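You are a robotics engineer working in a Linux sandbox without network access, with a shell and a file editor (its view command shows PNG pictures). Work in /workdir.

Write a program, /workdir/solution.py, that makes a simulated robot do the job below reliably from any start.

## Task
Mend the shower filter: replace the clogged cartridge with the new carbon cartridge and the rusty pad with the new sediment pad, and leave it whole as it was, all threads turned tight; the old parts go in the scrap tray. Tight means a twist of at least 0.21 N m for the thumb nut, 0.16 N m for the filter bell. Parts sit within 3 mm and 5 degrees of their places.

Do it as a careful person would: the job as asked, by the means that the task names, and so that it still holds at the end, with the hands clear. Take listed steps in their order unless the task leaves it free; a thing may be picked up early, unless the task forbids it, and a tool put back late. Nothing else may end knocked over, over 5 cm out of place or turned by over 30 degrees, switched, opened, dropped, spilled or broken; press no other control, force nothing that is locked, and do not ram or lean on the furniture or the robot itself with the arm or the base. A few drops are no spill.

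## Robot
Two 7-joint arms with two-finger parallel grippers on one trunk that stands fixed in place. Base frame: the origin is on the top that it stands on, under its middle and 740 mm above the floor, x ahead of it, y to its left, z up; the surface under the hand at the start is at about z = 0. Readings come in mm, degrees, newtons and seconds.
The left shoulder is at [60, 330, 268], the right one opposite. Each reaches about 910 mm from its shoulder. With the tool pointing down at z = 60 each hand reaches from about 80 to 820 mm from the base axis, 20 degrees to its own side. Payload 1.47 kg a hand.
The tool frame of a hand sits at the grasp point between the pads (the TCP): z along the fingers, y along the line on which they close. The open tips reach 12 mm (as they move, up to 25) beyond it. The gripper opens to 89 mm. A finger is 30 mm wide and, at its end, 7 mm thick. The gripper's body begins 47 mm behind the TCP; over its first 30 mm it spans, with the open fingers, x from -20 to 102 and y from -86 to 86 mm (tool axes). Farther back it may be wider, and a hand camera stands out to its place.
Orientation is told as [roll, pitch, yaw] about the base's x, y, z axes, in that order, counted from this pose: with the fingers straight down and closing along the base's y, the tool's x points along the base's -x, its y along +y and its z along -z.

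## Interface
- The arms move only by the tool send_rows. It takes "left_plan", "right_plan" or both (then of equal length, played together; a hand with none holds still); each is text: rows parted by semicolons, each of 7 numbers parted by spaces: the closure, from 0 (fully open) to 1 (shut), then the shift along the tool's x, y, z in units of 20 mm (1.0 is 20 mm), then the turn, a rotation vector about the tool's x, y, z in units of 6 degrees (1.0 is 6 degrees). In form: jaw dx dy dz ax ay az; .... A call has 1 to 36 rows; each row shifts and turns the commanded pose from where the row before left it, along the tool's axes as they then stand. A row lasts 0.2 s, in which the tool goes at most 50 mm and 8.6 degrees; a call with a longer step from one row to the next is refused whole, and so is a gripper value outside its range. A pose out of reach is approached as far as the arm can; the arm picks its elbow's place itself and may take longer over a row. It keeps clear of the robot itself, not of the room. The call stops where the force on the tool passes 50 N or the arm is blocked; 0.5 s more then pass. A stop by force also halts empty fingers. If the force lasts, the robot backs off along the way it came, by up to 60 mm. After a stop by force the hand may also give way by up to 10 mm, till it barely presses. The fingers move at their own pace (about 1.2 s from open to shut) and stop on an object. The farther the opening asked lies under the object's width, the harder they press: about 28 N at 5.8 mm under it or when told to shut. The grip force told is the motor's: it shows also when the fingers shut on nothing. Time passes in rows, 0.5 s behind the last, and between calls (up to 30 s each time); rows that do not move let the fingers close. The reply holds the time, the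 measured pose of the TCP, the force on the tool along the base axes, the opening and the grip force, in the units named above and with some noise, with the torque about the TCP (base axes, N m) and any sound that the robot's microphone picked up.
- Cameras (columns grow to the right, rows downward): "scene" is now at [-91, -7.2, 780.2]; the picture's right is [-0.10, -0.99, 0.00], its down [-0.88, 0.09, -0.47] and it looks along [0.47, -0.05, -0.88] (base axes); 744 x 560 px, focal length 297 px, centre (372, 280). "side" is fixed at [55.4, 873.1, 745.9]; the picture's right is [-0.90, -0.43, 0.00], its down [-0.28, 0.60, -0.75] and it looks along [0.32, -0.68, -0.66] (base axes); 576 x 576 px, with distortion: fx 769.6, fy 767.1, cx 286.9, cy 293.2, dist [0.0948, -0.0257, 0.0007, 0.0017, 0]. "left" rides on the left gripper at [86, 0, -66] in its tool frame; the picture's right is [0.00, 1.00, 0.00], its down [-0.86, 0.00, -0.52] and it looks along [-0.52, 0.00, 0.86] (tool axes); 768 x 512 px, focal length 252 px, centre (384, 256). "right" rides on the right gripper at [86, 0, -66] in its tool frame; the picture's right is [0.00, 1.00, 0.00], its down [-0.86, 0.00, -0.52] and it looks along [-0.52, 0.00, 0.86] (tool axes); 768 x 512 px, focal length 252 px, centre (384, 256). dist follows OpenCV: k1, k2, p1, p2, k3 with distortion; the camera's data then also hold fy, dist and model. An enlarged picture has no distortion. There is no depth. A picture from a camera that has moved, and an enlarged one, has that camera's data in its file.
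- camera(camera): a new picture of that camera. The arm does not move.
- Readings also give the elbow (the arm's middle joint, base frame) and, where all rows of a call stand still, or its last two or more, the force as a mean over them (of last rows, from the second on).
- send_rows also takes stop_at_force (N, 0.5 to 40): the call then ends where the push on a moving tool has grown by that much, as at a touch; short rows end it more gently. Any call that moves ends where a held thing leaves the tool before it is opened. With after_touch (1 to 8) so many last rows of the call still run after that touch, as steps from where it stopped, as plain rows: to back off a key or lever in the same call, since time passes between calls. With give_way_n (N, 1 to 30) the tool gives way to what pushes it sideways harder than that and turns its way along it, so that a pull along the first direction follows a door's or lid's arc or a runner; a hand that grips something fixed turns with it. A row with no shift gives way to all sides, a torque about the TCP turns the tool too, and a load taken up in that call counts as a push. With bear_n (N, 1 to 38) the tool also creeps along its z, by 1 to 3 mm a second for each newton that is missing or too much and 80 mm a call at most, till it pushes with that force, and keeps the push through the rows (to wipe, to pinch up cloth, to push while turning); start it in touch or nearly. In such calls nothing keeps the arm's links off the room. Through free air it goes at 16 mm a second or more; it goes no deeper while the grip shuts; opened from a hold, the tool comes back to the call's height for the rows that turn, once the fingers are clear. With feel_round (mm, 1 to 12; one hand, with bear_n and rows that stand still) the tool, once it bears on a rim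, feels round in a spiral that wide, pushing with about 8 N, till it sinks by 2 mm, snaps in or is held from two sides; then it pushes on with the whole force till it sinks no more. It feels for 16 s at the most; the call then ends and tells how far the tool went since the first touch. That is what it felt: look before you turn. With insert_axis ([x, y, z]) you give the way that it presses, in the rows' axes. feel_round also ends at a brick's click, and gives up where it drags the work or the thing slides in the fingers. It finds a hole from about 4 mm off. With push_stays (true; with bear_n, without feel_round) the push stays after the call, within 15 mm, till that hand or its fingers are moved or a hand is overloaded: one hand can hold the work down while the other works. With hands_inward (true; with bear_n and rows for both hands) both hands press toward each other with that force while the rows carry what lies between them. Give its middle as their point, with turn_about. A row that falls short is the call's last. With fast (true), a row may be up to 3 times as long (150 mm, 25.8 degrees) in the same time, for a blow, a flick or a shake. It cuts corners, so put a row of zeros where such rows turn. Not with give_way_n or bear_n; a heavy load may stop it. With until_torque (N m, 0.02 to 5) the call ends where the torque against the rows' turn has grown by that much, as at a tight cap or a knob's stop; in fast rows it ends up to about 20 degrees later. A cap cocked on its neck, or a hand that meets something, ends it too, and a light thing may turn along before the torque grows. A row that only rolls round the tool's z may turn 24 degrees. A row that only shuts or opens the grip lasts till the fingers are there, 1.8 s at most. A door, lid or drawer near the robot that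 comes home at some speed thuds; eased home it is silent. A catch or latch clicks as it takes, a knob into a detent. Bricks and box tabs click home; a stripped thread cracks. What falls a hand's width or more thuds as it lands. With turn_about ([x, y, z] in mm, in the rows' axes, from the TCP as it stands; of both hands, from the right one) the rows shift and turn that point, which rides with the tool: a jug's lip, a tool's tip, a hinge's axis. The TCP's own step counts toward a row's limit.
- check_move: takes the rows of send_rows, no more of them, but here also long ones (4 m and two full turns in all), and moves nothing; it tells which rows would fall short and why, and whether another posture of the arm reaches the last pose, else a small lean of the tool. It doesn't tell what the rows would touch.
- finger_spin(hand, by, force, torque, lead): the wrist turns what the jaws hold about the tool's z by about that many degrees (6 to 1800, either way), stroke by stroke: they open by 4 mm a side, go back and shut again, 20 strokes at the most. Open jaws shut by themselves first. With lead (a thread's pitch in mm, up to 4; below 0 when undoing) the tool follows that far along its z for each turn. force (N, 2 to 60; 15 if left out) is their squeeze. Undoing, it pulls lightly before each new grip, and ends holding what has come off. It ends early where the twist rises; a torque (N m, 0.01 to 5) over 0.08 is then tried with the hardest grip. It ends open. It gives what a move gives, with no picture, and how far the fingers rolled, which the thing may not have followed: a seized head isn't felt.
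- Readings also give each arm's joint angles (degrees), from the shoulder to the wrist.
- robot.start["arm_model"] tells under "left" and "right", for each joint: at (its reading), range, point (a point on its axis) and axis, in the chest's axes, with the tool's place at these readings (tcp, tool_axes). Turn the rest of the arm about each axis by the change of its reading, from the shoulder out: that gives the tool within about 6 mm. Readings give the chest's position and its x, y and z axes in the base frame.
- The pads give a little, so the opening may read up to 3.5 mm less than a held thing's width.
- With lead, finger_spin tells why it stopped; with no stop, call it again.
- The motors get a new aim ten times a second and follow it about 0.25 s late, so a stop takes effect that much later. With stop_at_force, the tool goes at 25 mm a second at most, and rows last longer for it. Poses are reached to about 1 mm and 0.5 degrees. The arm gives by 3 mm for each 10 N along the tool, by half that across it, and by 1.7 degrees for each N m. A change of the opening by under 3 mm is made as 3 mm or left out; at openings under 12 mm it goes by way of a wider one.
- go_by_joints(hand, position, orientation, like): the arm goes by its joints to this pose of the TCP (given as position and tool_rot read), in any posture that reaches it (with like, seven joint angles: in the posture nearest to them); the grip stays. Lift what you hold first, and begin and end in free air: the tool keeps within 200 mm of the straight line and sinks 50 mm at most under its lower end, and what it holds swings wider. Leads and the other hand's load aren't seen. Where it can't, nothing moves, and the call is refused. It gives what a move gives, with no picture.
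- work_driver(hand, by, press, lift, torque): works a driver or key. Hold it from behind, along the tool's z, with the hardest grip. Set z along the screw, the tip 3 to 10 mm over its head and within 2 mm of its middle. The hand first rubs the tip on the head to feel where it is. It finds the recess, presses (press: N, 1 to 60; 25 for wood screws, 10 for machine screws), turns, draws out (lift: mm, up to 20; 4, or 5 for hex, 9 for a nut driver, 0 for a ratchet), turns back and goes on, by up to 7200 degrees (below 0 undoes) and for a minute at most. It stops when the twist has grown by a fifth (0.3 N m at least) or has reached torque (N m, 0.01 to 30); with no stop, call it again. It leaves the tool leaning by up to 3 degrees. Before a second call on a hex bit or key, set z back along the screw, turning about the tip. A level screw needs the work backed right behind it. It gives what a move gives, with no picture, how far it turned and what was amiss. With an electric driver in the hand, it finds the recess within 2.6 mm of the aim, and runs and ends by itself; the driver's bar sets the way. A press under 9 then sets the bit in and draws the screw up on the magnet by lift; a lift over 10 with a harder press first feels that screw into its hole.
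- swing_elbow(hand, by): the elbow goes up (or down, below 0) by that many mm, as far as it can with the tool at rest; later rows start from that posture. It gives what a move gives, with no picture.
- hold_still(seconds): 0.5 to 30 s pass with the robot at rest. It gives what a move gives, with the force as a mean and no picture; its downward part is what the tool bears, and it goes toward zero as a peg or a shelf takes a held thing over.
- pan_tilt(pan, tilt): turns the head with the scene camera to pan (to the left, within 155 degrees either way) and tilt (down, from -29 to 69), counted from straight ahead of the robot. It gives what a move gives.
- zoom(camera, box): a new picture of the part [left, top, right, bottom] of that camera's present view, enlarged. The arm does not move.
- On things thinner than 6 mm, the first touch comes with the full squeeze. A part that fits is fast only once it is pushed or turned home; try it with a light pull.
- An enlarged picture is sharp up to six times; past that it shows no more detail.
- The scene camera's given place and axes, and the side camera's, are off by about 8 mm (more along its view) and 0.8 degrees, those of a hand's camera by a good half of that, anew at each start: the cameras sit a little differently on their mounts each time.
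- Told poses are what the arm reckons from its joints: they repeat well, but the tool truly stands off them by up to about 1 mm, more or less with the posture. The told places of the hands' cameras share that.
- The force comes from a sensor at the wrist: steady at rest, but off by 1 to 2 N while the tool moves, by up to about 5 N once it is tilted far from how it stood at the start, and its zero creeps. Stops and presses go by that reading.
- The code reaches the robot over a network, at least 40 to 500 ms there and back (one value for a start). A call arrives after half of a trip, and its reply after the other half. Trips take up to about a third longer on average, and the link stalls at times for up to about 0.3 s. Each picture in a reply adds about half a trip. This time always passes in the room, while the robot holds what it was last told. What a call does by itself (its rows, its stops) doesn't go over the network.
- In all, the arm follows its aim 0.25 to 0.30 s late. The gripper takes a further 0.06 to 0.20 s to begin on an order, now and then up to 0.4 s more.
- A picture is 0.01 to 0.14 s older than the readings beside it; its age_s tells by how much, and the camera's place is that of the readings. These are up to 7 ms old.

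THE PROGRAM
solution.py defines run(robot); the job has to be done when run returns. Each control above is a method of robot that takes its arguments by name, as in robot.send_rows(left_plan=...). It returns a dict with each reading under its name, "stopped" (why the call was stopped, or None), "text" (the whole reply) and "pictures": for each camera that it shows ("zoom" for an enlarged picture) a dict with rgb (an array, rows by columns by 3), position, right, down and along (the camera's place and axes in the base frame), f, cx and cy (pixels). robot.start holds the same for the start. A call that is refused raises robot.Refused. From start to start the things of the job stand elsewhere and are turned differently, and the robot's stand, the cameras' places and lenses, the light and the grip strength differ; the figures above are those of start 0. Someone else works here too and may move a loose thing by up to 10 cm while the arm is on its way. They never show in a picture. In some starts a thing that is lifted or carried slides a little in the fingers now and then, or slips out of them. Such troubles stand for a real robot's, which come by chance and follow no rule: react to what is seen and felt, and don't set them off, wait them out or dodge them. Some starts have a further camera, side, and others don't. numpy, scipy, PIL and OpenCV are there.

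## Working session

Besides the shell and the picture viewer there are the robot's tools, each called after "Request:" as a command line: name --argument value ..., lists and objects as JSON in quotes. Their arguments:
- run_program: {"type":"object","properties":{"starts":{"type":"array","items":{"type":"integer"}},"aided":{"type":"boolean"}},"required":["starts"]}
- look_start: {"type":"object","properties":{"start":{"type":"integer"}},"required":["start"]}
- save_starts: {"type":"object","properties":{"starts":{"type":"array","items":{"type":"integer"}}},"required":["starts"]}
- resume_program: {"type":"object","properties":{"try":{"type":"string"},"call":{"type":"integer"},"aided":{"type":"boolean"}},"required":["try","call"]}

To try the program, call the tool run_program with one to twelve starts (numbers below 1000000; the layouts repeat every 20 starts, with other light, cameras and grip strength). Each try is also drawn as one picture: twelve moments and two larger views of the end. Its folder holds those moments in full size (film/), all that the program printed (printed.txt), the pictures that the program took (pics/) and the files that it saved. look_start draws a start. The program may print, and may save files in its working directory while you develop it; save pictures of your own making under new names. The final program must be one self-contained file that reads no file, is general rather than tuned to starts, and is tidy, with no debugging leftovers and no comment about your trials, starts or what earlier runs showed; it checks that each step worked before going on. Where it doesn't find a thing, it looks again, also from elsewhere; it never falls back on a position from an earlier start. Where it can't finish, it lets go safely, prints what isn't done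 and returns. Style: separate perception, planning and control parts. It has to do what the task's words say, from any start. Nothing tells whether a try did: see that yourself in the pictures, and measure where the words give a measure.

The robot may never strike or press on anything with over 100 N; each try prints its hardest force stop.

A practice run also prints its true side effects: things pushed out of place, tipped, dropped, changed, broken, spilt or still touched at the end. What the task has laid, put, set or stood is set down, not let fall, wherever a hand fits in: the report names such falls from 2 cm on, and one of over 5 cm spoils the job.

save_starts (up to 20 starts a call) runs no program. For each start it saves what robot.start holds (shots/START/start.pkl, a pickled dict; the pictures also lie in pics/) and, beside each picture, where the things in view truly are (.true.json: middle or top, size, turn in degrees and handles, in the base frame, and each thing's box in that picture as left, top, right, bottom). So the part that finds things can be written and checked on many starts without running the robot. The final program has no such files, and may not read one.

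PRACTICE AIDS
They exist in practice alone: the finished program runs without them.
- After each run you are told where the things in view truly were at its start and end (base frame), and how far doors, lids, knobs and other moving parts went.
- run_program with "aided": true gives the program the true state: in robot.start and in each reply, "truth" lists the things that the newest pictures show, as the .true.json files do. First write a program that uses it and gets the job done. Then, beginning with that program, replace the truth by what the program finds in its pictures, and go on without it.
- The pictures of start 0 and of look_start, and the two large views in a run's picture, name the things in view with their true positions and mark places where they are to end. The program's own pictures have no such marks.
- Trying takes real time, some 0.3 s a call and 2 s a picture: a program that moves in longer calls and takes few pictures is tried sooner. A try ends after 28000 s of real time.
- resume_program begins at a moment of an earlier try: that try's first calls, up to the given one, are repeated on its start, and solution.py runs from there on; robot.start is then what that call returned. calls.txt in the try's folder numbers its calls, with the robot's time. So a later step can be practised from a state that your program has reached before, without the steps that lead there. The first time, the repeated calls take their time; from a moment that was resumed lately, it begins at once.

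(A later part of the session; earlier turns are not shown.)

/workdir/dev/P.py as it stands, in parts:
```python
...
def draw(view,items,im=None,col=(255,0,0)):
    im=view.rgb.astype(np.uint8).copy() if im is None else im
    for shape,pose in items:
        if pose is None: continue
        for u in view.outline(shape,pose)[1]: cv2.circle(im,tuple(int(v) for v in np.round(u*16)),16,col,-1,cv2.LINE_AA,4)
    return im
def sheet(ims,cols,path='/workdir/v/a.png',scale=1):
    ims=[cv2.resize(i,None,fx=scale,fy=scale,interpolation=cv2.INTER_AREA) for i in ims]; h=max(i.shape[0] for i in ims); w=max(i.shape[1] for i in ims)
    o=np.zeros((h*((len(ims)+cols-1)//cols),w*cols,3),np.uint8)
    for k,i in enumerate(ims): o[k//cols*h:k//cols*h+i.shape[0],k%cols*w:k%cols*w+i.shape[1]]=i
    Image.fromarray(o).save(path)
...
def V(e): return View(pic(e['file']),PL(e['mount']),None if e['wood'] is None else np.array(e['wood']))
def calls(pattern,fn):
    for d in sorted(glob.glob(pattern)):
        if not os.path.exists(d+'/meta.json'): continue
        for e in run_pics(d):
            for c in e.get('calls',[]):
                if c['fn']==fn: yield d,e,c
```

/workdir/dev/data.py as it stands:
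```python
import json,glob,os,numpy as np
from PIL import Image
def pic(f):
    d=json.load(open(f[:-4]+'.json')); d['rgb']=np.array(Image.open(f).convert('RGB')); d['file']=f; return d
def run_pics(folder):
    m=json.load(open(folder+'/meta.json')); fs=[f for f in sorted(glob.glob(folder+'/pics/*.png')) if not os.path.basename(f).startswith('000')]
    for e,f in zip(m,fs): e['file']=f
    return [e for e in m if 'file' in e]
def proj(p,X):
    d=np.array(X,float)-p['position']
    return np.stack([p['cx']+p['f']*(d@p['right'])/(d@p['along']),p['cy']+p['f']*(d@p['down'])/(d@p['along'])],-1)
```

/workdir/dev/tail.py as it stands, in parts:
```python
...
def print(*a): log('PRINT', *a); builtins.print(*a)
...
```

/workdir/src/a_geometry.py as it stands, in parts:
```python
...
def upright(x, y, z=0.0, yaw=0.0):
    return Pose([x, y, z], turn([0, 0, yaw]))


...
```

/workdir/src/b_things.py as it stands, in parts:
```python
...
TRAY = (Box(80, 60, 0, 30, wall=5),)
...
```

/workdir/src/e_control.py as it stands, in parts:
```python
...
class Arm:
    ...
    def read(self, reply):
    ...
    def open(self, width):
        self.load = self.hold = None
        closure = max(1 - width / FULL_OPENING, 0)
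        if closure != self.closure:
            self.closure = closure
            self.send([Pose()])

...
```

```bash
cd /workdir && sed -n '/==== filter bell -> aside (call 47)/,/==== thumb nut -> aside/p' runs/013_start107/log.txt | cut -c1-190 | head -90
```

```text
==== filter bell -> aside (call 47)
50 fetch/open t=71.8 l p=[219.9,-0.2,400.4] r=[0.2,0.0,-0.2] F=[0.1,-0.2,0.1] Tz=0.0 j7=-110 w=50.0  
51 fetch/travel/move t=74.8 l p=[107.5,-113.9,221.0] r=[-0.2,0.0,75.0] F=[0.2,0.0,0.2] Tz=-0.01 j7=-21 w=50.0  
52 zoom fetch/look_at/measure/zoom
   PART filter bell ok sup 0.95 foot [107.0,-113.8,36.0] freez 35.7 freetilt 0.4 tilt 0.0 col [-0.08,0.12,-0.02] err [-0.0,0.2,-0.5] Ttilt 0 Tyaw -107.0 0.4s
54 fetch/settle t=77.5 l p=[107.6,-114.1,220.8] r=[0.3,0.1,76.0] F=[-0.1,-0.1,-0.1] Tz=-0.01 j7=-21 w=50.0  
55 fetch/settle t=78.8 l p=[106.8,-113.2,220.9] r=[-0.2,0.0,76.0] F=[-0.1,0.1,0.0] Tz=-0.01 j7=-20 w=50.0  
56 fetch/feel_to t=81.6 l p=[106.5,-113.6,175.6] r=[-0.2,-0.1,76.0] F=[0.2,-0.2,0.2] Tz=0.01 j7=-20 w=50.0  
57 fetch/settle t=82.9 l p=[106.6,-113.8,176.0] r=[0.3,0.1,75.5] F=[-0.1,-0.3,0.1] Tz=0.0 j7=-21 w=50.0  
58 fetch/settle t=84.2 l p=[107.4,-114.0,176.3] r=[-0.2,0.0,75.9] F=[0.1,-0.1,0.0] Tz=0.0 j7=-20 w=50.0  
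61 fetch/unscrew/roll_to/roll t=86.9 l p=[107.5,-114.3,176.4] r=[0.1,0.0,-34.1] F=[0.1,0.0,0.0] Tz=-0.01 j7=-130 w=50.0  
62 fetch/unscrew/roll_to/settle t=88.5 l p=[106.6,-113.7,176.2] r=[0.1,0.0,-33.9] F=[0.0,0.0,0.2] Tz=0.0 j7=-130 w=50.0  
63 fetch/unscrew/grip t=90.3 l p=[106.8,-113.7,176.3] r=[0.2,0.0,-33.9] F=[0.2,0.5,0.4] Tz=-0.01 j7=-130 w=33.6  
64 fetch/unscrew/press_and_roll/roll t=95.3 l p=[106.8,-114.1,176.6] r=[0.1,0.1,5.8] F=[-0.1,0.5,7.8] Tz=-0.05 j7=-90 w=33.6  
65 fetch/unscrew/roll t=98.3 l p=[107.4,-113.5,178.1] r=[0.1,-0.1,-123.7] F=[1.1,0.6,8.5] Tz=-0.03 j7=140 w=33.6  
66 fetch/unscrew/pulls_free t=100.2 l p=[107.4,-113.5,178.2] r=[0.1,0.0,-123.7] F=[2.3,-2.7,-0.4] Tz=-0.02 j7=140 w=33.6  
67 fetch/feel_to t=101.8 l p=[106.1,-110.8,178.0] r=[-0.1,0.4,-123.8] F=[-0.7,2.7,-1.4] Tz=0.0 j7=140 w=33.6 STOP stopped in row 3 (left hand): the force on the tool changed by as much as wa
PRINT Trouble: the filter bell sticks.
68 recover/get_clear/open t=103.4 l p=[107.2,-111.9,178.1] r=[-0.5,0.1,-123.7] F=[0.2,0.1,0.0] Tz=0.0 j7=140 w=50.8  
69 recover/get_clear/feel_to t=105.8 l p=[107.3,-112.0,215.4] r=[-0.5,0.0,-123.7] F=[0.3,0.0,-0.1] Tz=0.01 j7=139 w=50.8  
70 recover/survey/open t=107.6 l p=[107.3,-112.1,215.6] r=[-0.5,0.1,-123.7] F=[0.1,-0.1,-0.2] Tz=-0.01 j7=139 w=88.8  
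72 recover/survey/visit/travel/move t=114.9 l p=[219.8,-1.2,398.5] r=[-0.2,0.0,-0.3] F=[0.2,-0.1,-0.2] Tz=0.0 j7=-110 w=88.8  
73 recover/survey/visit/travel/settle t=116.2 l p=[219.9,0.9,399.8] r=[0.4,0.0,-0.1] F=[0.1,-0.1,0.1] Tz=0.0 j7=-110 w=88.8  
74 recover/survey/visit/travel/settle t=117.6 l p=[219.8,-0.2,399.3] r=[-0.1,0.0,-0.1] F=[0.1,-0.1,0.0] Tz=0.0 j7=-110 w=88.8  
75 recover/survey/visit/travel/settle t=118.9 l p=[220.0,-0.4,400.4] r=[-0.1,0.0,0.4] F=[0.2,-0.1,-0.1] Tz=-0.01 j7=-109 w=88.8  
76 recover/survey/look t=120.0 l p=[220.0,-0.4,400.5] r=[-0.1,0.0,0.4] F=[0.3,0.1,-0.1] Tz=-0.01 j7=-109 w=88.8  
77 camera recover/survey/look
78 zoom recover/survey/search_head/zoom
   FINDHEAD ok sup 0.94 p [104.9,-111.7,-6.2] yaw 72.8 err [-0.1,-0.7,-6.2] Ttilt 0 Tyaw -107.0 0.1s
   TRAY ok sup 1.00 p [186.8,-305.0,-0.0] yaw 85.0 err [-0.2,2.0,-0.0] Ttilt 0 Tyaw -95.0 (old)
79 zoom recover/survey/search_part/measure/zoom
   PART new carbon cartridge ok sup 0.96 foot [140.5,193.4,6.2] freez 6.2 freetilt 12.3 tilt 12.3 col [-0.41,0.52,-0.32] err [-0.0,-0.6,0.7] Ttilt 12 Tyaw 69.0 0.2s
80 zoom recover/survey/search_part/measure/zoom
   PART new sediment pad ok sup 0.96 foot [153.3,109.6,8.9] freez 9.1 freetilt 0.5 tilt 0.0 col [-0.08,0.14,0.33] err [-0.7,-0.4,0.9] Ttilt 0 Tyaw -123.0 0.2s
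81 zoom recover/survey/search_part/measure/zoom
   PART filter bell ok sup 0.87 foot [105.4,-111.7,36.0] freez 38.1 freetilt 0.3 tilt 0.0 col [-0.08,0.14,0.18] err [0.4,-0.7,-1.5] Ttilt 0 Tyaw 163.0 0.3s
   BOARD ok sup 0.88 p [196.2,139.5,-0.0] yaw -0.4 err [-0.8,-0.5,-0.0] Ttilt 0 Tyaw -91.0
==== filter bell -> aside (call 81)
84 fetch/open t=128.0 l p=[220.0,-0.4,400.4] r=[-0.1,0.0,0.4] F=[0.2,0.0,-0.1] Tz=-0.01 j7=-109 w=50.8  
85 fetch/travel/move t=130.9 l p=[105.2,-111.2,220.7] r=[0.1,-0.1,74.9] F=[0.3,-0.8,0.2] Tz=0.0 j7=-21 w=50.8  
86 fetch/travel/settle t=132.3 l p=[105.2,-111.4,221.4] r=[0.1,0.1,74.8] F=[0.0,0.0,-0.2] Tz=0.0 j7=-21 w=50.8  
87 fetch/travel/settle t=133.7 l p=[104.5,-111.4,220.4] r=[-0.4,0.0,75.3] F=[0.1,-0.1,-0.1] Tz=-0.01 j7=-20 w=50.8  
88 fetch/travel/settle t=135.0 l p=[104.9,-111.5,221.5] r=[0.1,0.1,74.9] F=[0.1,0.0,0.0] Tz=-0.01 j7=-21 w=50.8  
89 zoom fetch/look_at/measure/zoom
   PART filter bell ok sup 0.94 foot [105.8,-110.0,36.0] freez 37.7 freetilt 0.5 tilt 0.0 col [-0.08,0.12,-0.08] err [0.8,1.0,-1.5] Ttilt 0 Tyaw 163.0 0.2s
91 fetch/settle t=138.0 l p=[106.0,-110.2,220.3] r=[0.1,-0.2,85.5] F=[0.2,0.0,0.0] Tz=0.0 j7=-11 w=50.8  
92 fetch/settle t=139.4 l p=[105.9,-110.5,221.7] r=[0.1,-0.2,85.4] F=[0.2,0.1,0.0] Tz=-0.01 j7=-11 w=50.8  
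93 fetch/settle t=140.8 l p=[105.7,-110.3,220.2] r=[-0.4,0.3,84.9] F=[0.1,-0.2,0.1] Tz=0.0 j7=-11 w=50.8  
94 fetch/feel_to t=143.6 l p=[106.1,-109.3,176.0] r=[0.1,-0.2,85.4] F=[0.2,0.0,0.1] Tz=0.01 j7=-11 w=50.8  
95 fetch/settle t=145.0 l p=[105.9,-110.1,176.3] r=[0.1,0.3,85.4] F=[0.2,0.0,-0.2] Tz=0.0 j7=-11 w=50.8  
98 fetch/unscrew/roll_to/roll t=148.0 l p=[105.5,-109.9,176.0] r=[-0.2,0.1,-34.9] F=[0.4,-0.1,0.0] Tz=0.0 j7=-131 w=50.8  
99 fetch/unscrew/grip t=149.8 l p=[105.3,-110.5,176.2] r=[-0.2,0.1,-34.7] F=[-0.9,-1.9,0.1] Tz=-0.01 j7=-131 w=33.6  
100 fetch/unscrew/press_and_roll/roll t=154.8 l p=[105.2,-111.0,176.4] r=[-0.2,0.2,5.1] F=[-0.9,-1.2,7.9] Tz=-0.04 j7=-91 w=33.6  
101 fetch/unscrew/roll t=157.9 l p=[106.2,-110.5,177.8] r=[-0.2,-0.1,-124.6] F=[0.5,0.9,9.2] Tz=-0.04 j7=139 w=33.6  
102 fetch/unscrew/pulls_free t=160.2 l p=[106.2,-110.3,177.9] r=[-0.1,-0.1,-124.4] F=[1.4,-4.2,-0.8] Tz=0.01 j7=139 w=33.6 STOP stopped in row 5 (left hand): the force on the tool changed by
103 fetch/unscrew/open t=162.3 l p=[106.3,-110.3,177.8] r=[-0.2,-0.1,-124.4] F=[0.1,-0.1,0.0] Tz=0.0 j7=139 w=50.8  
104 fetch/unscrew/roll_to/roll t=165.8 l p=[105.1,-109.3,177.7] r=[-0.2,0.2,-35.1] F=[0.3,-0.2,0.0] Tz=0.0 j7=-132 w=50.8  
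105 fetch/unscrew/roll_to/settle t=167.1 l p=[105.7,-110.4,177.7] r=[0.0,-0.2,-34.5] F=[0.2,-0.3,-0.1] Tz=0.0 j7=-131 w=50.8  
106 fetch/unscrew/grip t=168.9 l p=[105.5,-110.8,177.9] r=[0.0,-0.2,-34.5] F=[-0.8,-1.6,0.1] Tz=-0.01 j7=-131 w=33.6  
107 fetch/unscrew/roll t=172.3 l p=[107.0,-109.8,179.9] r=[0.3,0.1,-124.2] F=[2.9,-1.1,-2.6] Tz=-0.03 j7=139 w=33.6  
108 fetch/unscrew/pulls_free t=174.0 l p=[105.4,-108.2,179.8] r=[-0.1,0.4,-124.1] F=[0.2,4.0,0.6] Tz=-0.04 j7=139 w=33.6 STOP stopped in row 4 (left hand): the force on the tool changed by a
109 fetch/unscrew/open t=176.2 l p=[105.5,-107.9,179.7] r=[0.0,0.3,-124.0] F=[0.1,0.0,-0.1] Tz=-0.01 j7=139 w=50.8  
110 fetch/unscrew/roll_to/roll t=179.7 l p=[105.7,-110.1,179.8] r=[0.0,0.0,-35.4] F=[0.4,-0.1,0.2] Tz=0.0 j7=-132 w=50.8  
111 fetch/unscrew/roll_to/settle t=181.0 l p=[105.7,-109.9,179.6] r=[0.0,0.0,-34.6] F=[0.2,0.0,0.1] Tz=0.01 j7=-131 w=50.8  
112 fetch/unscrew/grip t=182.8 l p=[106.5,-109.2,179.6] r=[0.2,0.1,-34.5] F=[1.5,3.0,1.8] Tz=0.01 j7=-131 w=34.0  
113 fetch/unscrew/roll t=186.2 l p=[105.1,-109.1,181.6] r=[0.1,0.0,-124.4] F=[-1.5,2.1,-1.3] Tz=-0.03 j7=138 w=34.0  
114 fetch/unscrew/pulls_free t=187.9 l p=[105.2,-109.2,181.6] r=[0.1,0.0,-124.4] F=[-1.6,1.9,-1.3] Tz=0.03 j7=138 w=34.0 STOP stopped in row 4 (left hand): the force on the tool changed by a
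115 fetch/unscrew/open t=189.5 l p=[105.9,-110.2,181.7] r=[0.1,-0.1,-124.4] F=[0.1,-0.1,0.1] Tz=0.01 j7=138 w=50.8  
116 fetch/unscrew/roll_to/roll t=192.8 l p=[105.9,-110.2,181.3] r=[-0.1,0.0,-35.0] F=[0.4,-0.1,-0.2] Tz=0.01 j7=-132 w=50.8  
117 fetch/unscrew/grip t=194.6 l p=[106.8,-109.0,181.4] r=[0.1,0.1,-34.7] F=[1.7,3.0,1.0] Tz=0.01 j7=-132 w=34.0  
118 fetch/unscrew/roll t=198.0 l p=[106.5,-110.2,184.1] r=[-0.2,-0.1,-124.7] F=[0.1,0.0,-1.1] Tz=0.0 j7=138 w=34.0  
119 fetch/unscrew/pulls_free t=199.9 l p=[106.3,-110.2,188.9] r=[-0.2,-0.1,-124.8] F=[0.2,-0.2,-1.1] Tz=-0.01 j7=137 w=34.0  
120 fetch/feel_to t=205.1 l p=[106.1,-110.1,292.4] r=[-0.2,-0.1,-124.8] F=[0.1,0.2,-1.2] Tz=0.01 j7=135 w=34.0  
122 set_down/carry/travel/move t=208.3 l p=[439.2,-61.8,293.4] r=[0.1,0.3,170.2] F=[0.0,-0.5,-1.0] Tz=0.02 j7=38 w=34.0  
123 set_down/carry/travel/settle t=209.7 l p=[439.7,-60.9,292.6] r=[0.1,0.3,169.8] F=[0.3,-0.1,-1.2] Tz=0.01 j7=38 w=34.0  
124 zoom set_down/carry/look_at_load/zoom
   PART filter bell ok sup 0.86 foot [440.9,-60.8,153.8] freez 153.8 freetilt 0.8 tilt 0.2 col [-0.08,0.14,0.03] err [-0.3,0.2,-0.7] Ttilt 1 Tyaw 98.0 0.2s
125 set_down/lower/feel_to t=217.5 l p=[439.2,-60.3,145.0] r=[0.1,-0.3,169.8] F=[0.2,0.0,-0.9] Tz=0.0 j7=39 w=34.0  
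126 set_down/lower/feel_to t=220.0 l p=[440.0,-60.9,139.0] r=[0.2,-0.1,169.8] F=[0.3,0.1,0.5] Tz=0.01 j7=39 w=34.0 STOP stopped in row 8 (left hand): the force on the tool changed by as much
127 set_down/release/open t=221.6 l p=[439.0,-60.9,138.7] r=[0.2,-0.1,169.8] F=[0.4,0.1,0.1] Tz=0.0 j7=39 w=50.0  
128 set_down/release/move t=222.9 l p=[438.5,-60.4,183.2] r=[0.2,-0.1,169.8] F=[0.3,0.1,-0.2] Tz=0.0 j7=39 w=50.0  
129 set_down/release t=224.1 l p=[439.6,-60.6,183.6] r=[0.2,-0.1,169.8] F=[0.2,0.1,0.0] Tz=0.0 j7=38 w=50.0  
130 zoom set_down/release/look_at/measure/zoom
   PART filter bell ok sup 0.88 foot [440.0,-59.5,-0.2] freez -0.2 freetilt 0.5 tilt 0.0 col [-0.08,0.14,0.14] err [0.0,0.5,-0.7] Ttilt 0 Tyaw 98.0 0.2s
==== thumb nut -> aside (call 130)
```

```bash
cd /workdir && grep -h "TRAY" runs/013_start*/log.txt | cut -c1-120 | awk 'NR%2' | head -30; cat > dev/t_tray.py <<'E'
exec(open('/workdir/dev/P.py').read())
ims=[]
L=list(calls('runs/013_start10[027]','tray'))
TT={}
for d in set(d for d,_,_ in L):
    for e in run_pics(d):
        if 'scrap tray' in e['truth']: TT.setdefault(d,e['truth']['scrap tray'])
print(len(L), TT)
for d,e,c in [L[i] for i in (1,2,-3,-2)]:
    v=V(e); T=TT[d]; ims.append(draw(v,[(TRAY,upright(*T['centre'][:2],0,T['yaw']))],col=(0,255,0)))
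sheet(ims,2)
E
python dev/t_tray.py
```

```text
   TRAY ok sup 1.00 p [281.1,-141.4,-0.0] yaw 90.2 err [-3.9,3.6,-0.0] Ttilt 0 Tyaw -90.0
   TRAY ok sup 0.92 p [280.6,-141.5,-0.0] yaw 90.3 err [-4.4,3.5,-0.0] Ttilt 0 Tyaw -90.0
   TRAY ok sup 0.55 p [284.1,-147.6,-0.0] yaw 90.1 err [-0.9,-2.6,-0.0] Ttilt 0 Tyaw -90.0
   TRAY ok sup 0.54 p [284.1,-147.6,-0.0] yaw 90.2 err [-0.9,-2.6,-0.0] Ttilt 0 Tyaw -90.0
   TRAY ok sup 0.55 p [284.7,-147.8,-0.0] yaw 90.0 err [-0.3,-2.8,-0.0] Ttilt 0 Tyaw -90.0
   TRAY ok sup 0.59 p [284.5,-147.6,-0.0] yaw 90.0 err [-0.5,-2.6,-0.0] Ttilt 0 Tyaw -90.0
   TRAY ok sup 0.56 p [284.3,-147.9,-0.0] yaw 89.7 err [-0.7,-2.9,-0.0] Ttilt 0 Tyaw -90.0
   TRAY ok sup 0.52 p [283.9,-147.5,-0.0] yaw 90.1 err [-1.1,-2.5,-0.0] Ttilt 0 Tyaw -90.0
   TRAY ok sup 0.51 p [284.0,-147.6,-0.0] yaw 90.1 err [-1.0,-2.6,-0.0] Ttilt 0 Tyaw -90.0
   TRAY ok sup 0.52 p [276.4,3.5,-0.0] yaw 87.9 err [0.4,2.5,-0.0] Ttilt 0 Tyaw -92.0
   TRAY ok sup 0.81 p [273.3,0.4,-0.0] yaw 87.4 err [-2.7,-0.6,-0.0] Ttilt 0 Tyaw -92.0
   TRAY ok sup 0.70 p [232.2,-171.4,-0.0] yaw 90.0 err [0.2,-3.4,-0.0] Ttilt 0 Tyaw -90.0
   TRAY ok sup 0.81 p [231.3,-166.2,0.0] yaw 90.3 err [-0.7,1.8,0.0] Ttilt 0 Tyaw -90.0
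   TRAY ok sup 0.68 p [284.7,-98.0,-0.0] yaw 90.1 err [-0.3,-3.0,-0.0] Ttilt 0 Tyaw -90.0
   TRAY ok sup 0.88 p [283.5,-94.1,-0.0] yaw 90.1 err [-1.5,0.9,-0.0] Ttilt 0 Tyaw -90.0
   TRAY ok sup 0.83 p [201.3,-205.6,-0.0] yaw 87.6 err [0.3,1.4,-0.0] Ttilt 0 Tyaw -92.0
   TRAY ok sup 0.59 p [202.9,-207.3,-0.0] yaw 88.4 err [1.9,-0.3,-0.0] Ttilt 0 Tyaw -92.0
   TRAY ok sup 0.78 p [201.4,-205.4,-0.0] yaw 87.7 err [0.4,1.6,-0.0] Ttilt 0 Tyaw -92.0
   TRAY ok sup 1.00 p [186.8,-305.0,-0.0] yaw 85.0 err [-0.2,2.0,-0.0] Ttilt 0 Tyaw -95.0 (old)
   TRAY ok sup 0.61 p [190.8,-308.2,-0.0] yaw 84.8 err [3.8,-1.2,-0.0] Ttilt 0 Tyaw -95.0
   TRAY ok sup 0.58 p [191.6,-307.1,-0.0] yaw 84.9 err [4.6,-0.1,-0.0] Ttilt 0 Tyaw -95.0
   TRAY ok sup 0.58 p [191.3,-307.5,-0.0] yaw 84.9 err [4.3,-0.5,-0.0] Ttilt 0 Tyaw -95.0
   TRAY ok sup 0.60 p [191.2,-307.5,-0.0] yaw 84.9 err [4.2,-0.5,-0.0] Ttilt 0 Tyaw -95.0
   TRAY ok sup 0.58 p [191.3,-307.2,-0.0] yaw 84.9 err [4.3,-0.2,-0.0] Ttilt 0 Tyaw -95.0
   TRAY ok sup 0.58 p [191.2,-307.5,-0.0] yaw 84.9 err [4.2,-0.5,-0.0] Ttilt 0 Tyaw -95.0
   TRAY ok sup 0.60 p [191.3,-307.3,-0.0] yaw 84.9 err [4.3,-0.3,-0.0] Ttilt 0 Tyaw -95.0
37 {'runs/013_start107': {'name': 'scrap tray', 'centre': [187.0, -307.0, 15.0], 'size': [160.0, 120.0, 30.0], 'yaw': -95.0, 'tilt': 0, 'foot_top_z': [0.0, 30.0], 'n': 18}, 'runs/013_start102': {'name': 'scrap tray', 'centre': [232.0, -168.0, 15.0], 'size': [160.0, 120.0, 30.0], 'yaw': -90.0, 'tilt': 0, 'foot_top_z': [0.0, 30.0], 'n': 11}, 'runs/013_start100': {'name': 'scrap tray', 'centre': [285.0, -145.0, 15.0], 'size': [160.0, 120.0, 30.0], 'yaw': -90.0, 'tilt': 0, 'foot_top_z': [0.0, 30.0], 'n': 9}}
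```

View /workdir/v/a.png

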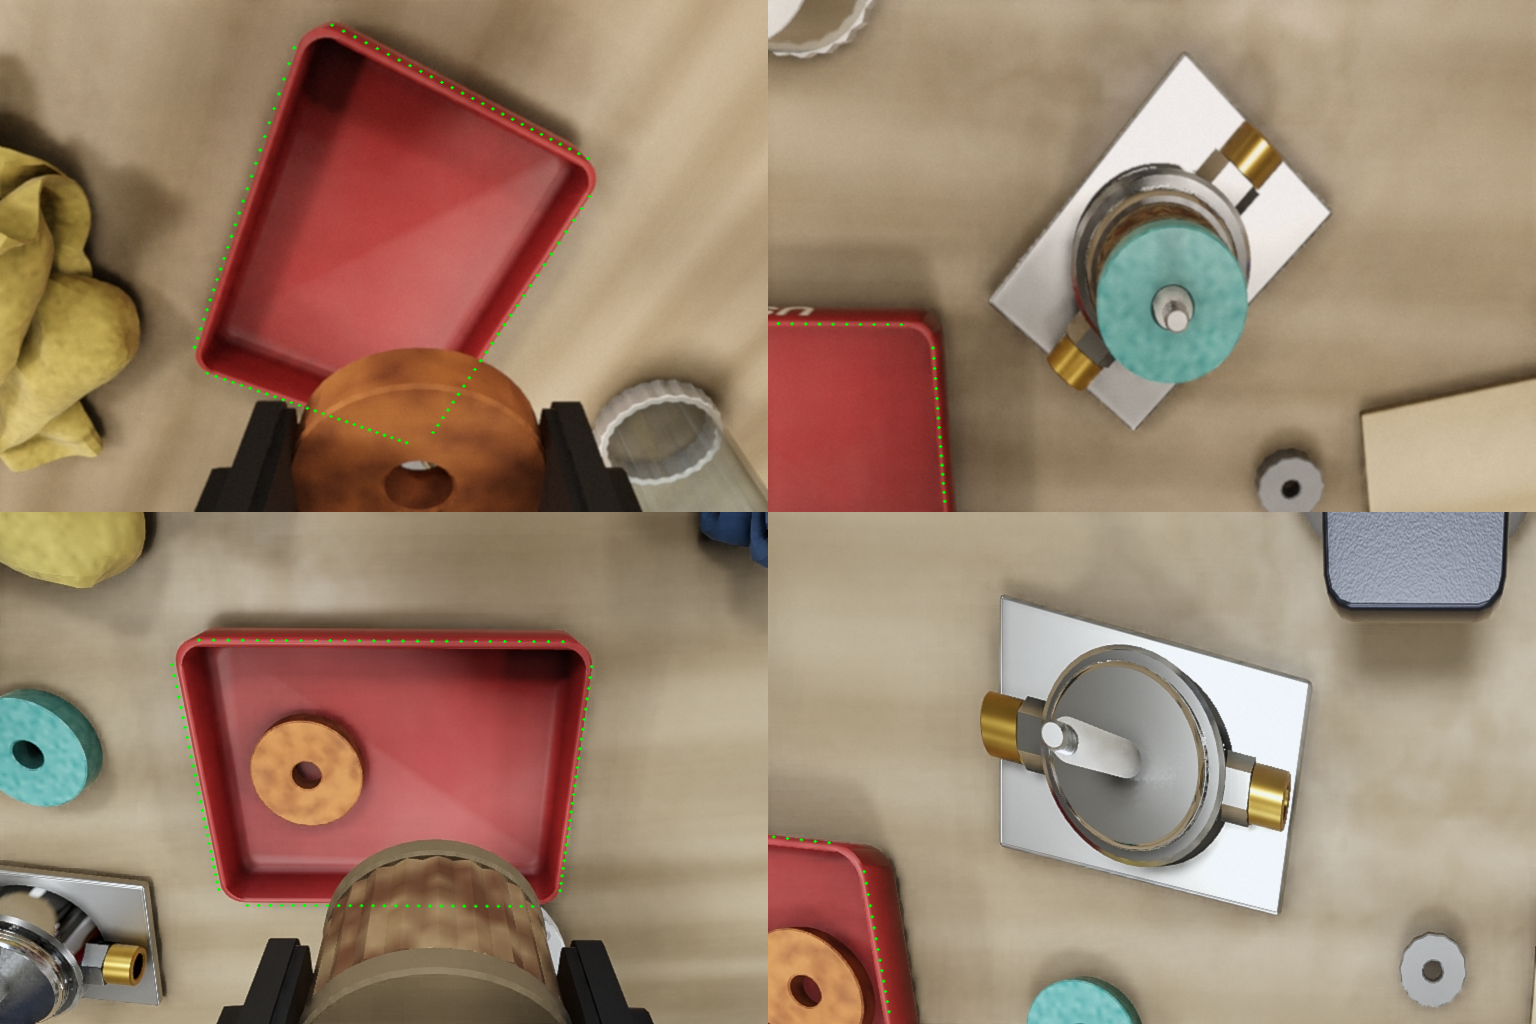

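```bash
cd /workdir && sed -n '/==== thumb nut -> on the filter/,/==== filter bell -> on/p' runs/013_start101/log.txt | cut -c1-150 | sed -e 's/fit\/screw_on\///' -e 's/ l p=/ /' | awk '/fit\/|tighten|press_and|roll|grip|pulls|PART|HEAD/' | grep -v settle | tail -62
```

```text
   PART thumb nut ok sup 1.00 foot [300.3,150.6,0.3] freez 0.3 freetilt 0.1 tilt 0.0 col [-0.1,0.16,-0.2] err [0.3,-0.4,0.3] Ttilt 0 Tyaw 8.0 0.2s
408 fetch/grip t=589.2 [300.7,150.4,27.6] r=[-0.2,0.0,119.8] F=[-0.3,0.4,-0.4] Tz=-0.02 j7=-39 w=27.6  
411 fit/carry/travel/move t=592.2 [180.2,198.3,180.1] r=[-0.1,0.2,120.1] F=[-0.4,0.5,-0.4] Tz=0.0 j7=-44 w=27.6  
414 zoom fit/carry/look_at_load/zoom
   PART thumb nut ok sup 0.95 foot [179.5,200.2,152.5] freez 152.0 freetilt 1.3 tilt 0.3 col [-0.1,0.16,-0.91] err [0.5,0.1,-0.5] Ttilt 0 Tyaw 8.0 0.2
415 zoom fit/zoom
   HEAD ok sup 0.90 p [193.5,173.4,0.1] top [193.4,173.5,128.1] yaw 78.6 tilt 0.06 err [0.5,-0.6,0.1] Ttilt 0 Tyaw -101.0
416 fit/move t=595.9 [193.2,173.0,180.1] r=[-0.2,0.2,120.1] F=[-0.7,0.3,-0.1] Tz=-0.01 j7=-43 w=27.6  
419 fit/roll_to/roll t=598.3 [193.2,172.4,180.2] r=[0.5,0.1,-89.7] F=[-1.2,-0.2,-0.9] Tz=-0.02 j7=82 w=27.6  
423 fit/move t=602.6 [193.5,174.1,164.0] r=[0.0,-0.1,-89.9] F=[-0.4,0.7,-0.4] Tz=-0.01 j7=82 w=27.6  
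424 fit/lower/feel_to t=603.5 [194.0,173.3,161.2] r=[0.0,-0.1,-89.9] F=[-0.4,0.1,-0.1] Tz=-0.01 j7=82 w=27.6  
425 fit/lower/feel_to t=605.4 [194.7,174.0,155.7] r=[-0.7,0.1,-89.9] F=[-0.2,0.4,-0.1] Tz=-0.01 j7=82 w=27.6 STOP stopped in row 6 (left hand): th
426 roll t=610.3 [192.6,173.5,150.8] r=[-0.1,0.3,-0.3] F=[-4.5,-0.1,3.9] Tz=0.03 j7=-139 w=27.6  
427 pulls_free t=611.8 [192.3,173.5,150.7] r=[-0.1,0.3,-0.5] F=[-2.6,0.9,1.0] Tz=-0.04 j7=-139 w=27.6 STOP stopped in row 4 (left han
429 roll_to/roll t=616.3 [193.1,174.2,150.6] r=[-0.3,0.0,-89.7] F=[-0.8,0.5,0.2] Tz=-0.01 j7=87 w=46.0  
431 grip t=618.9 [193.3,173.4,153.8] r=[-0.4,0.0,-89.9] F=[-2.9,0.2,0.1] Tz=-0.01 j7=87 w=27.6  
432 roll t=627.1 [193.4,174.2,152.9] r=[0.3,0.1,44.7] F=[-1.7,3.8,-0.1] Tz=0.01 j7=-101 w=27.6  
434 roll_to/roll t=631.1 [193.7,173.2,153.7] r=[0.1,0.2,-89.6] F=[-0.8,0.3,0.0] Tz=-0.02 j7=88 w=46.0  
438 grip t=635.9 [193.1,173.4,152.5] r=[0.0,0.2,-89.8] F=[-2.0,0.9,-0.1] Tz=-0.03 j7=88 w=27.6  
439 roll t=644.6 [193.5,173.6,152.0] r=[0.0,-0.2,45.3] F=[2.1,2.0,-0.1] Tz=0.02 j7=-101 w=27.6  
441 roll_to/roll t=648.6 [193.4,172.7,152.7] r=[-0.2,0.1,-89.5] F=[-0.9,0.2,-0.3] Tz=-0.02 j7=88 w=46.0  
445 grip t=653.5 [193.7,174.5,151.6] r=[0.2,-0.2,-89.7] F=[3.1,1.5,-0.1] Tz=-0.03 j7=87 w=27.6  
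446 roll t=663.6 [192.7,174.1,151.0] r=[0.2,0.0,45.4] F=[-3.4,0.6,-0.2] Tz=0.01 j7=-101 w=27.6  
448 roll_to/roll t=668.0 [193.6,173.9,151.7] r=[0.1,0.1,-89.5] F=[-0.7,-0.1,-0.2] Tz=-0.02 j7=88 w=46.0  
450 grip t=670.5 [192.7,173.9,151.9] r=[-0.1,0.0,-89.8] F=[-3.4,0.3,0.4] Tz=-0.01 j7=87 w=27.6  
451 roll t=678.2 [194.6,173.9,151.4] r=[-0.2,-0.1,44.8] F=[3.8,3.2,-0.3] Tz=0.02 j7=-102 w=27.6  
453 roll_to/roll t=683.3 [193.4,173.1,151.4] r=[0.3,0.1,-89.1] F=[-0.6,0.4,-0.5] Tz=-0.02 j7=88 w=46.0  
457 grip t=688.1 [194.6,174.2,150.2] r=[0.3,0.0,-89.7] F=[2.4,0.4,0.3] Tz=-0.04 j7=88 w=28.1  
458 roll t=697.4 [193.2,173.8,149.3] r=[0.1,0.2,45.4] F=[-4.4,-2.6,-0.1] Tz=0.02 j7=-101 w=27.6  
460 roll_to/roll t=701.8 [194.2,173.9,150.6] r=[0.2,0.2,-89.6] F=[-0.6,0.2,0.0] Tz=-0.01 j7=88 w=46.0  
463 grip t=705.5 [193.9,173.4,150.3] r=[0.2,0.2,-89.8] F=[2.0,0.4,-0.3] Tz=-0.01 j7=88 w=27.6  
464 roll t=713.6 [194.5,174.2,150.1] r=[-0.2,-0.2,45.0] F=[2.5,2.4,0.0] Tz=0.0 j7=-101 w=27.6  
466 roll_to/roll t=718.3 [193.6,173.4,150.4] r=[0.0,-0.1,-89.1] F=[-0.7,0.3,0.1] Tz=0.0 j7=88 w=46.0  
470 grip t=723.1 [194.2,173.2,149.8] r=[0.1,0.4,-89.9] F=[3.1,1.2,1.3] Tz=-0.02 j7=88 w=27.6  
471 roll t=732.0 [193.5,173.4,148.7] r=[0.1,-0.1,45.2] F=[1.5,3.6,0.3] Tz=0.02 j7=-101 w=27.6  
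473 roll_to/roll t=736.0 [193.1,173.0,148.7] r=[-0.2,0.4,-89.7] F=[-1.1,0.6,0.1] Tz=0.0 j7=88 w=46.0  
477 grip t=741.7 [193.6,173.6,148.1] r=[-0.1,-0.2,-89.8] F=[1.7,1.9,0.2] Tz=-0.01 j7=88 w=27.6  
478 roll t=749.0 [193.8,173.0,147.1] r=[-0.1,0.1,45.1] F=[0.3,-0.3,-0.5] Tz=-0.03 j7=-102 w=27.6  
480 roll_to/roll t=753.2 [193.7,173.5,149.4] r=[-0.1,0.0,-89.8] F=[-0.8,0.1,-0.2] Tz=-0.01 j7=87 w=46.0  
484 grip t=758.8 [193.1,174.2,148.2] r=[0.1,0.0,-89.9] F=[3.3,0.5,2.3] Tz=-0.01 j7=88 w=27.6  
485 roll t=764.7 [190.9,173.8,147.4] r=[0.0,0.0,81.8] F=[-3.0,-0.4,0.2] Tz=-0.12 j7=-71 w=27.6 STOP stopped in row 25 (left hand): th
486 tighten/press_and_roll/roll t=765.8 [190.8,173.7,147.3] r=[0.0,-0.1,79.7] F=[-4.2,5.4,12.3] Tz=0.13 j7=-73 w=27.6  
487 tighten/press_and_roll/roll t=766.9 [190.7,173.8,147.3] r=[0.0,0.1,76.8] F=[0.8,-1.8,4.7] Tz=0.17 j7=-75 w=27.6  
488 tighten/press_and_roll/roll t=768.0 [190.6,173.7,147.2] r=[0.0,-0.1,73.8] F=[-2.1,2.0,8.7] Tz=0.25 j7=-78 w=27.6  
489 tighten/press_and_roll/roll t=769.1 [190.6,173.7,147.1] r=[0.2,0.1,70.9] F=[-2.7,2.2,8.7] Tz=0.28 j7=-80 w=27.6  
490 tighten/press_and_roll/roll t=770.2 [190.5,173.8,147.1] r=[0.0,0.1,67.9] F=[-2.4,1.4,8.4] Tz=0.32 j7=-82 w=27.6  
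491 fit/release/open t=772.0 [190.4,173.9,147.0] r=[0.0,0.1,67.9] F=[-0.9,0.1,0.2] Tz=-0.02 j7=-82 w=46.0  
492 fit/release/move t=772.9 [190.3,175.9,188.2] r=[0.3,0.0,67.2] F=[-0.7,0.6,0.1] Tz=-0.01 j7=-83 w=46.0  
493 fit/release t=773.7 [190.5,175.7,188.2] r=[0.4,0.0,67.2] F=[-0.8,0.6,0.1] Tz=-0.01 j7=-83 w=46.0  
494 zoom fit/release/look_at/measure/zoom
   PART thumb nut ok sup 0.98 foot [191.4,175.7,116.0] freez 116.3 freetilt 0.9 tilt 0.0 col [-0.11,0.17,-0.2] err [-0.6,-0.3,0.0] Ttilt 0 Tyaw 46.0 0
```

```bash
cd /workdir && sed -n '/==== filter bell -> on the filter (call 603/,/==== filter bell -> on the filter (call 674/p' runs/013_start104/log.txt | cut -c1-175 | grep -v settle | head -40; grep -B8 CHEAT runs/013_start107/log.txt | grep PART | head -4
```

```text
==== filter bell -> on the filter (call 603)
604 check fetch/choose/can_follow/reaches row 3, 4, 5 (row 3: the arm would meet the other arm; short by 168.0 mm and 10.0 degrees; no clear posture rea
605 check fetch/choose/can_follow/reaches row 3, 4, 5 (row 3: the arm would meet the other arm; short by 159.0 mm and 14.0 degrees; no clear posture rea
606 check fetch/choose/can_follow/reaches row 3, 4, 5 (row 3: the arm would meet the other arm; short by 174.0 mm and 8.0 degrees; no clear posture reac
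607 check fetch/choose/can_follow/reaches row 3, 4, 5 (row 3: the arm would meet the other arm; short by 147.0 mm and 18.0 degrees; no clear posture rea
608 check fetch/choose/can_follow/reaches row 3, 4, 5 (row 3: the arm would meet the other arm; short by 132.0 mm and 20.0 degrees; another posture of t
609 check fetch/choose/can_follow/reaches row 3, 4, 5 (row 3: the arm would meet the other arm; short by 114.0 mm and 21.0 degrees; another posture of t
610 check fetch/choose/can_follow/reaches row 4, 5 (row 4: the arm would meet the other arm; short by 86.0 mm and 19.0 degrees; another posture of the a
611 check fetch/choose/can_follow/reaches row 3, 4, 5 (row 3: the arm would meet the other arm; short by 168.0 mm and 10.0 degrees; no clear posture rea
612 check fetch/choose/can_follow/reaches row 3, 4, 5 (row 3: the arm would meet the other arm; short by 159.0 mm and 14.0 degrees; no clear posture rea
613 check fetch/choose/can_follow/reaches row 3, 4, 5 (row 3: the arm would meet the other arm; short by 174.0 mm and 8.0 degrees; no clear posture reac
614 check fetch/choose/can_follow/reaches row 3, 4, 5 (row 3: the arm would meet the other arm; short by 147.0 mm and 18.0 degrees; no clear posture rea
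615 check fetch/choose/can_follow/reaches row 3, 4, 5 (row 3: the arm would meet the other arm; short by 132.0 mm and 20.0 degrees; another posture of t
616 check fetch/choose/can_follow/reaches row 3, 4, 5 (row 3: the arm would meet the other arm; short by 114.0 mm and 21.0 degrees; another posture of t
617 check fetch/choose/can_follow/reaches row 4, 5 (row 4: the arm would meet the other arm; short by 86.0 mm and 19.0 degrees; another posture of the a
620 fetch/open t=914.5 r p=[144.9,-23.8,187.4] r=[0.4,-0.3,-144.0] F=[0.0,-0.6,-0.4] Tz=0.0 j7=34 w=49.9  
621 fetch/travel/move t=919.1 r p=[185.6,416.8,190.0] r=[-0.2,-20.0,129.5] F=[0.6,-0.4,-0.5] Tz=0.01 j7=126 w=49.9  
622 fetch/travel/feel_to t=920.4 r p=[184.4,415.6,183.1] r=[0.3,-20.2,129.9] F=[0.2,-0.4,-0.6] Tz=0.0 j7=125 w=49.9  
625 zoom fetch/look_at/measure/zoom
   PART filter bell ok sup 0.92 foot [179.5,423.3,0.0] freez 0.0 freetilt 0.1 tilt 0.0 col [-0.09,0.12,0.09] err [0.5,0.3,-0.5] Ttilt 0 Tyaw -156.0 0.3s
626 check fetch/choose/can_follow/reaches row 3, 4, 5, 6 (row 3: the arm would meet the other arm; short by 1.0 mm and 13.0 degrees; no clear posture re
627 check fetch/choose/can_follow/reaches row 3, 4, 5, 6 (row 3: the arm would meet the other arm; short by 1.0 mm and 8.0 degrees; no clear posture rea
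628 check fetch/choose/can_follow/reaches row 4, 5, 6 (row 4: the arm would meet the other arm; short by 3.0 mm and 42.0 degrees; no clear posture reach
629 check fetch/choose/can_follow/reaches row 6 (row 6: the arm would meet the other arm; short by 28.0 mm and 0.0 degrees; no clear posture reaches the
631 fetch/travel/move t=926.6 r p=[185.3,416.2,186.7] r=[-0.2,-20.0,130.1] F=[0.0,-0.3,-0.4] Tz=-0.01 j7=125 w=49.9  
632 fetch/travel/move t=931.6 r p=[180.8,415.7,187.2] r=[-0.1,19.7,-80.3] F=[0.1,-0.5,-0.6] Tz=0.01 j7=-13 w=49.9  
633 fetch/travel/feel_to t=932.6 r p=[181.3,414.8,183.6] r=[-0.1,20.3,-80.4] F=[0.4,-0.2,-0.5] Tz=0.03 j7=-13 w=49.9  
634 zoom fetch/look_at/measure/zoom
   PART filter bell ok sup 0.91 foot [179.9,423.0,-0.6] freez -0.7 freetilt 0.2 tilt 0.0 col [-0.09,0.11,0.03] err [0.9,0.0,-1.1] Ttilt 0 Tyaw -156.0 0.3s
639 fetch/feel_to t=939.9 r p=[183.1,414.8,138.4] r=[-0.1,20.2,-80.5] F=[0.0,-0.5,-0.5] Tz=0.01 j7=-12 w=49.9  
643 fetch/grip t=945.1 r p=[181.1,414.6,138.6] r=[-0.1,20.2,-80.5] F=[-0.2,-0.8,0.8] Tz=0.01 j7=-12 w=33.5  
644 fetch/rise/move t=947.3 r p=[180.3,413.9,302.0] r=[-0.1,20.2,-80.5] F=[0.2,-0.2,-1.3] Tz=0.02 j7=-17 w=33.5  
646 fit/carry/travel/move t=951.0 r p=[136.8,-76.7,303.5] r=[-0.2,20.1,-100.0] F=[0.1,-0.5,-1.5] Tz=0.04 j7=-24 w=33.5  
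650 zoom fit/carry/look_at_load/zoom
   PART filter bell ok sup 0.88 foot [137.1,-70.3,163.9] freez 163.9 freetilt 0.1 tilt 0.3 col [-0.09,0.13,0.09] err [0.3,-0.0,-0.6] Ttilt 0 Tyaw -175.0 0.2s
652 fit/set_down/carry/travel/move t=957.6 r p=[71.0,141.9,302.1] r=[-0.1,20.5,-80.6] F=[0.2,-0.7,-1.5] Tz=0.03 j7=-25 w=33.5  
656 zoom fit/set_down/carry/look_at_load/zoom
   PART filter bell ok sup 0.90 foot [70.2,150.9,163.9] freez 163.9 freetilt 0.2 tilt 0.3 col [-0.09,0.11,-0.31] err [1.1,0.6,-0.6] Ttilt 0 Tyaw -155.0 0.2s
657 fit/set_down/lower/feel_to t=969.1 r p=[71.5,142.0,145.9] r=[-0.1,20.0,-80.1] F=[0.5,-0.3,-1.8] Tz=0.03 j7=-25 w=33.5  
658 fit/set_down/lower/feel_to t=971.3 r p=[70.1,142.0,138.7] r=[0.0,20.0,-80.1] F=[0.3,-0.7,-0.5] Tz=0.03 j7=-24 w=33.5 STOP stopped in row 7 (right hand): the force on the t
   PART new carbon cartridge ok sup 0.96 foot [140.2,193.5,6.0] freez 6.0 freetilt 12.3 tilt 12.3 col [-0.42,0.53,-0.39] err [-0.3,-0.5,0.5] Ttilt 12 Tyaw 69.0 0.2s
   PART new sediment pad ok sup 0.97 foot [152.9,109.6,8.8] freez 8.2 freetilt 1.2 tilt 0.0 col [-0.08,0.14,0.22] err [-1.1,-0.4,0.8] Ttilt 0 Tyaw -123.0 0.2s
   PART filter bell NONE sup 0.23 foot [425.2,-57.8,1.7] freez 1.7 freetilt 1.3 tilt 1.3 col [0.21,-0.26,-0.78] err [-15.1,3.6,1.2] Ttilt 0 Tyaw 98.0 0.2s
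   PART new carbon cartridge ok sup 0.97 foot [140.4,193.4,6.0] freez 6.0 freetilt 12.3 tilt 12.3 col [-0.41,0.53,-0.32] err [-0.1,-0.6,0.6] Ttilt 12 Tyaw 69.0 0.3s
```

```bash
cd /workdir && cat > dev/yaw.py <<'E'
import sys,json,glob
for d in sys.argv[1:]:
    m=json.load(open(d+'/meta.json')); out=[]; last=None
    for e in m:
        T=e['truth'].get('filter head')
        if T:
            k=(T['centre'][0],T['centre'][1],T['yaw'])
            if last is None or abs(k[2]-last[2])>=2 or abs(k[0]-last[0])+abs(k[1]-last[1])>=3: out.append(f"{e['n']}[{len(e['stack'])}]:{k[0]:.0f},{k[1]:.0f},{k[2]:.0f}"); last=k
    print(d[-8:],' '.join(out))
E
python dev/yaw.py runs/013_start*; grep -h -A0 "tighten\|screw_on/roll.*STOP" runs/013_start10[234]/log.txt | sed -E 's/^([0-9]+) ([a-z_\/]+) t=.* r=\[[^,]*,[^,]*,([^]]*)\] F=(\[[^]]*\]) Tz=([-0-9.]+).*w=([0-9.]+).*/\1 \3 \4 \5/' | paste -sd'|' | fold -w 200
```

```text
start100 9[5]:205,23,-45 197[3]:204,25,-41
start101 8[5]:191,174,-110 108[4]:193,174,-108 201[3]:193,174,-101 494[3]:192,176,-113
start102 11[5]:171,-7,-84 481[3]:170,-5,-89 544[5]:171,-6,-93
start103 10[5]:214,71,-71 196[3]:213,72,-68 494[3]:211,72,-78 554[5]:211,72,-82
start104 11[5]:145,-22,-72 290[3]:145,-21,-70 603[3]:145,-21,-78
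start107 11[5]:107,-114,-107 77[4]:105,-111,-107 124[4]:106,-108,-103
469 167.2 [-1.1,-0.4,-0.3] -0.04|470 164.7 [-3.1,6.2,11.4] 0.12|471 161.7 [0.0,-1.7,3.9] 0.16|472 158.7 [-0.7,0.2,7.8] 0.18|473 156.0 [-1.3,0.6,8.6] 0.24|474 153.2 [-1.3,0.6,8.4] 0.21|475 150.1 [-0.8,
-0.2,5.9] 0.3|476 147.2 [-1.6,1.3,8.8] 0.43|477 144.1 [-1.4,1.0,8.3] 0.39|--|536 124.6 [0.1,-0.2,0.9] -0.11|537 122.1 [-2.4,5.7,11.5] 0.19|538 119.3 [1.2,-0.1,5.5] 0.22|539 116.4 [0.2,2.4,10.0] 0.26|5
40 113.5 [0.2,1.7,7.6] 0.29|--|486 176.9 [-0.1,-0.2,0.7] -0.03|487 174.5 [-2.2,4.5,10.7] 0.18|488 171.6 [1.6,1.2,6.0] 0.27|489 168.8 [1.5,0.0,7.6] 0.32|490 165.8 [0.8,2.4,8.4] 0.27|--|546 135.2 [-2.6,
0.7,0.3] -0.18|547 133.2 [-3.8,6.4,11.9] 0.17|548 130.2 [1.0,-1.5,4.0] 0.19|549 127.1 [-0.1,1.3,9.1] 0.23|550 124.3 [0.4,-0.3,6.8] 0.27|--|592 -123.3 [0.4,-1.1,0.0] -0.12|593 -125.8 [-1.6,-8.6,13.8] 0
.13|594 -128.8 [2.0,1.1,4.3] 0.17|595 -131.4 [1.4,-2.4,9.4] 0.21|596 -134.4 [1.7,-0.3,6.4] 0.19|597 -137.3 [1.5,-1.4,8.4] 0.35|598 -140.4 [1.6,-1.4,9.1] 0.42|599 -142.9 [1.1,-1.2,8.2] 0.46|--|738 -85.
5 [-0.3,0.7,0.4] -0.15|739 -87.7 [-1.7,-6.0,11.6] 0.18|740 -90.7 [1.8,-0.4,5.3] 0.21|741 -93.8 [2.1,-1.9,7.7] 0.25|742 -96.5 [1.7,-2.1,7.3] 0.28
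```

```bash
cd /workdir && python -c "
from PIL import Image
im=Image.open('runs/013_start107/film.png'); print(im.size); w,h=im.size
im.crop((0,int(h*0.55),w,h)).save('v/a.png')"; ls runs/013_start107/film; cat runs/013_start107/printed.txt | tail -3
```

```text
(1280, 1000)
00_0s.png
01_39s.png
02_66s.png
03_102s.png
04_128s.png
05_186s.png
06_234s.png
07_326s.png
08_407s.png
09_557s.png
10_650s.png
11_759s.png
Not done: the new sediment pad is to go on the filter.
Not done: the thumb nut is to go on the filter.
Not done: the filter bell is to go on the filter.
```

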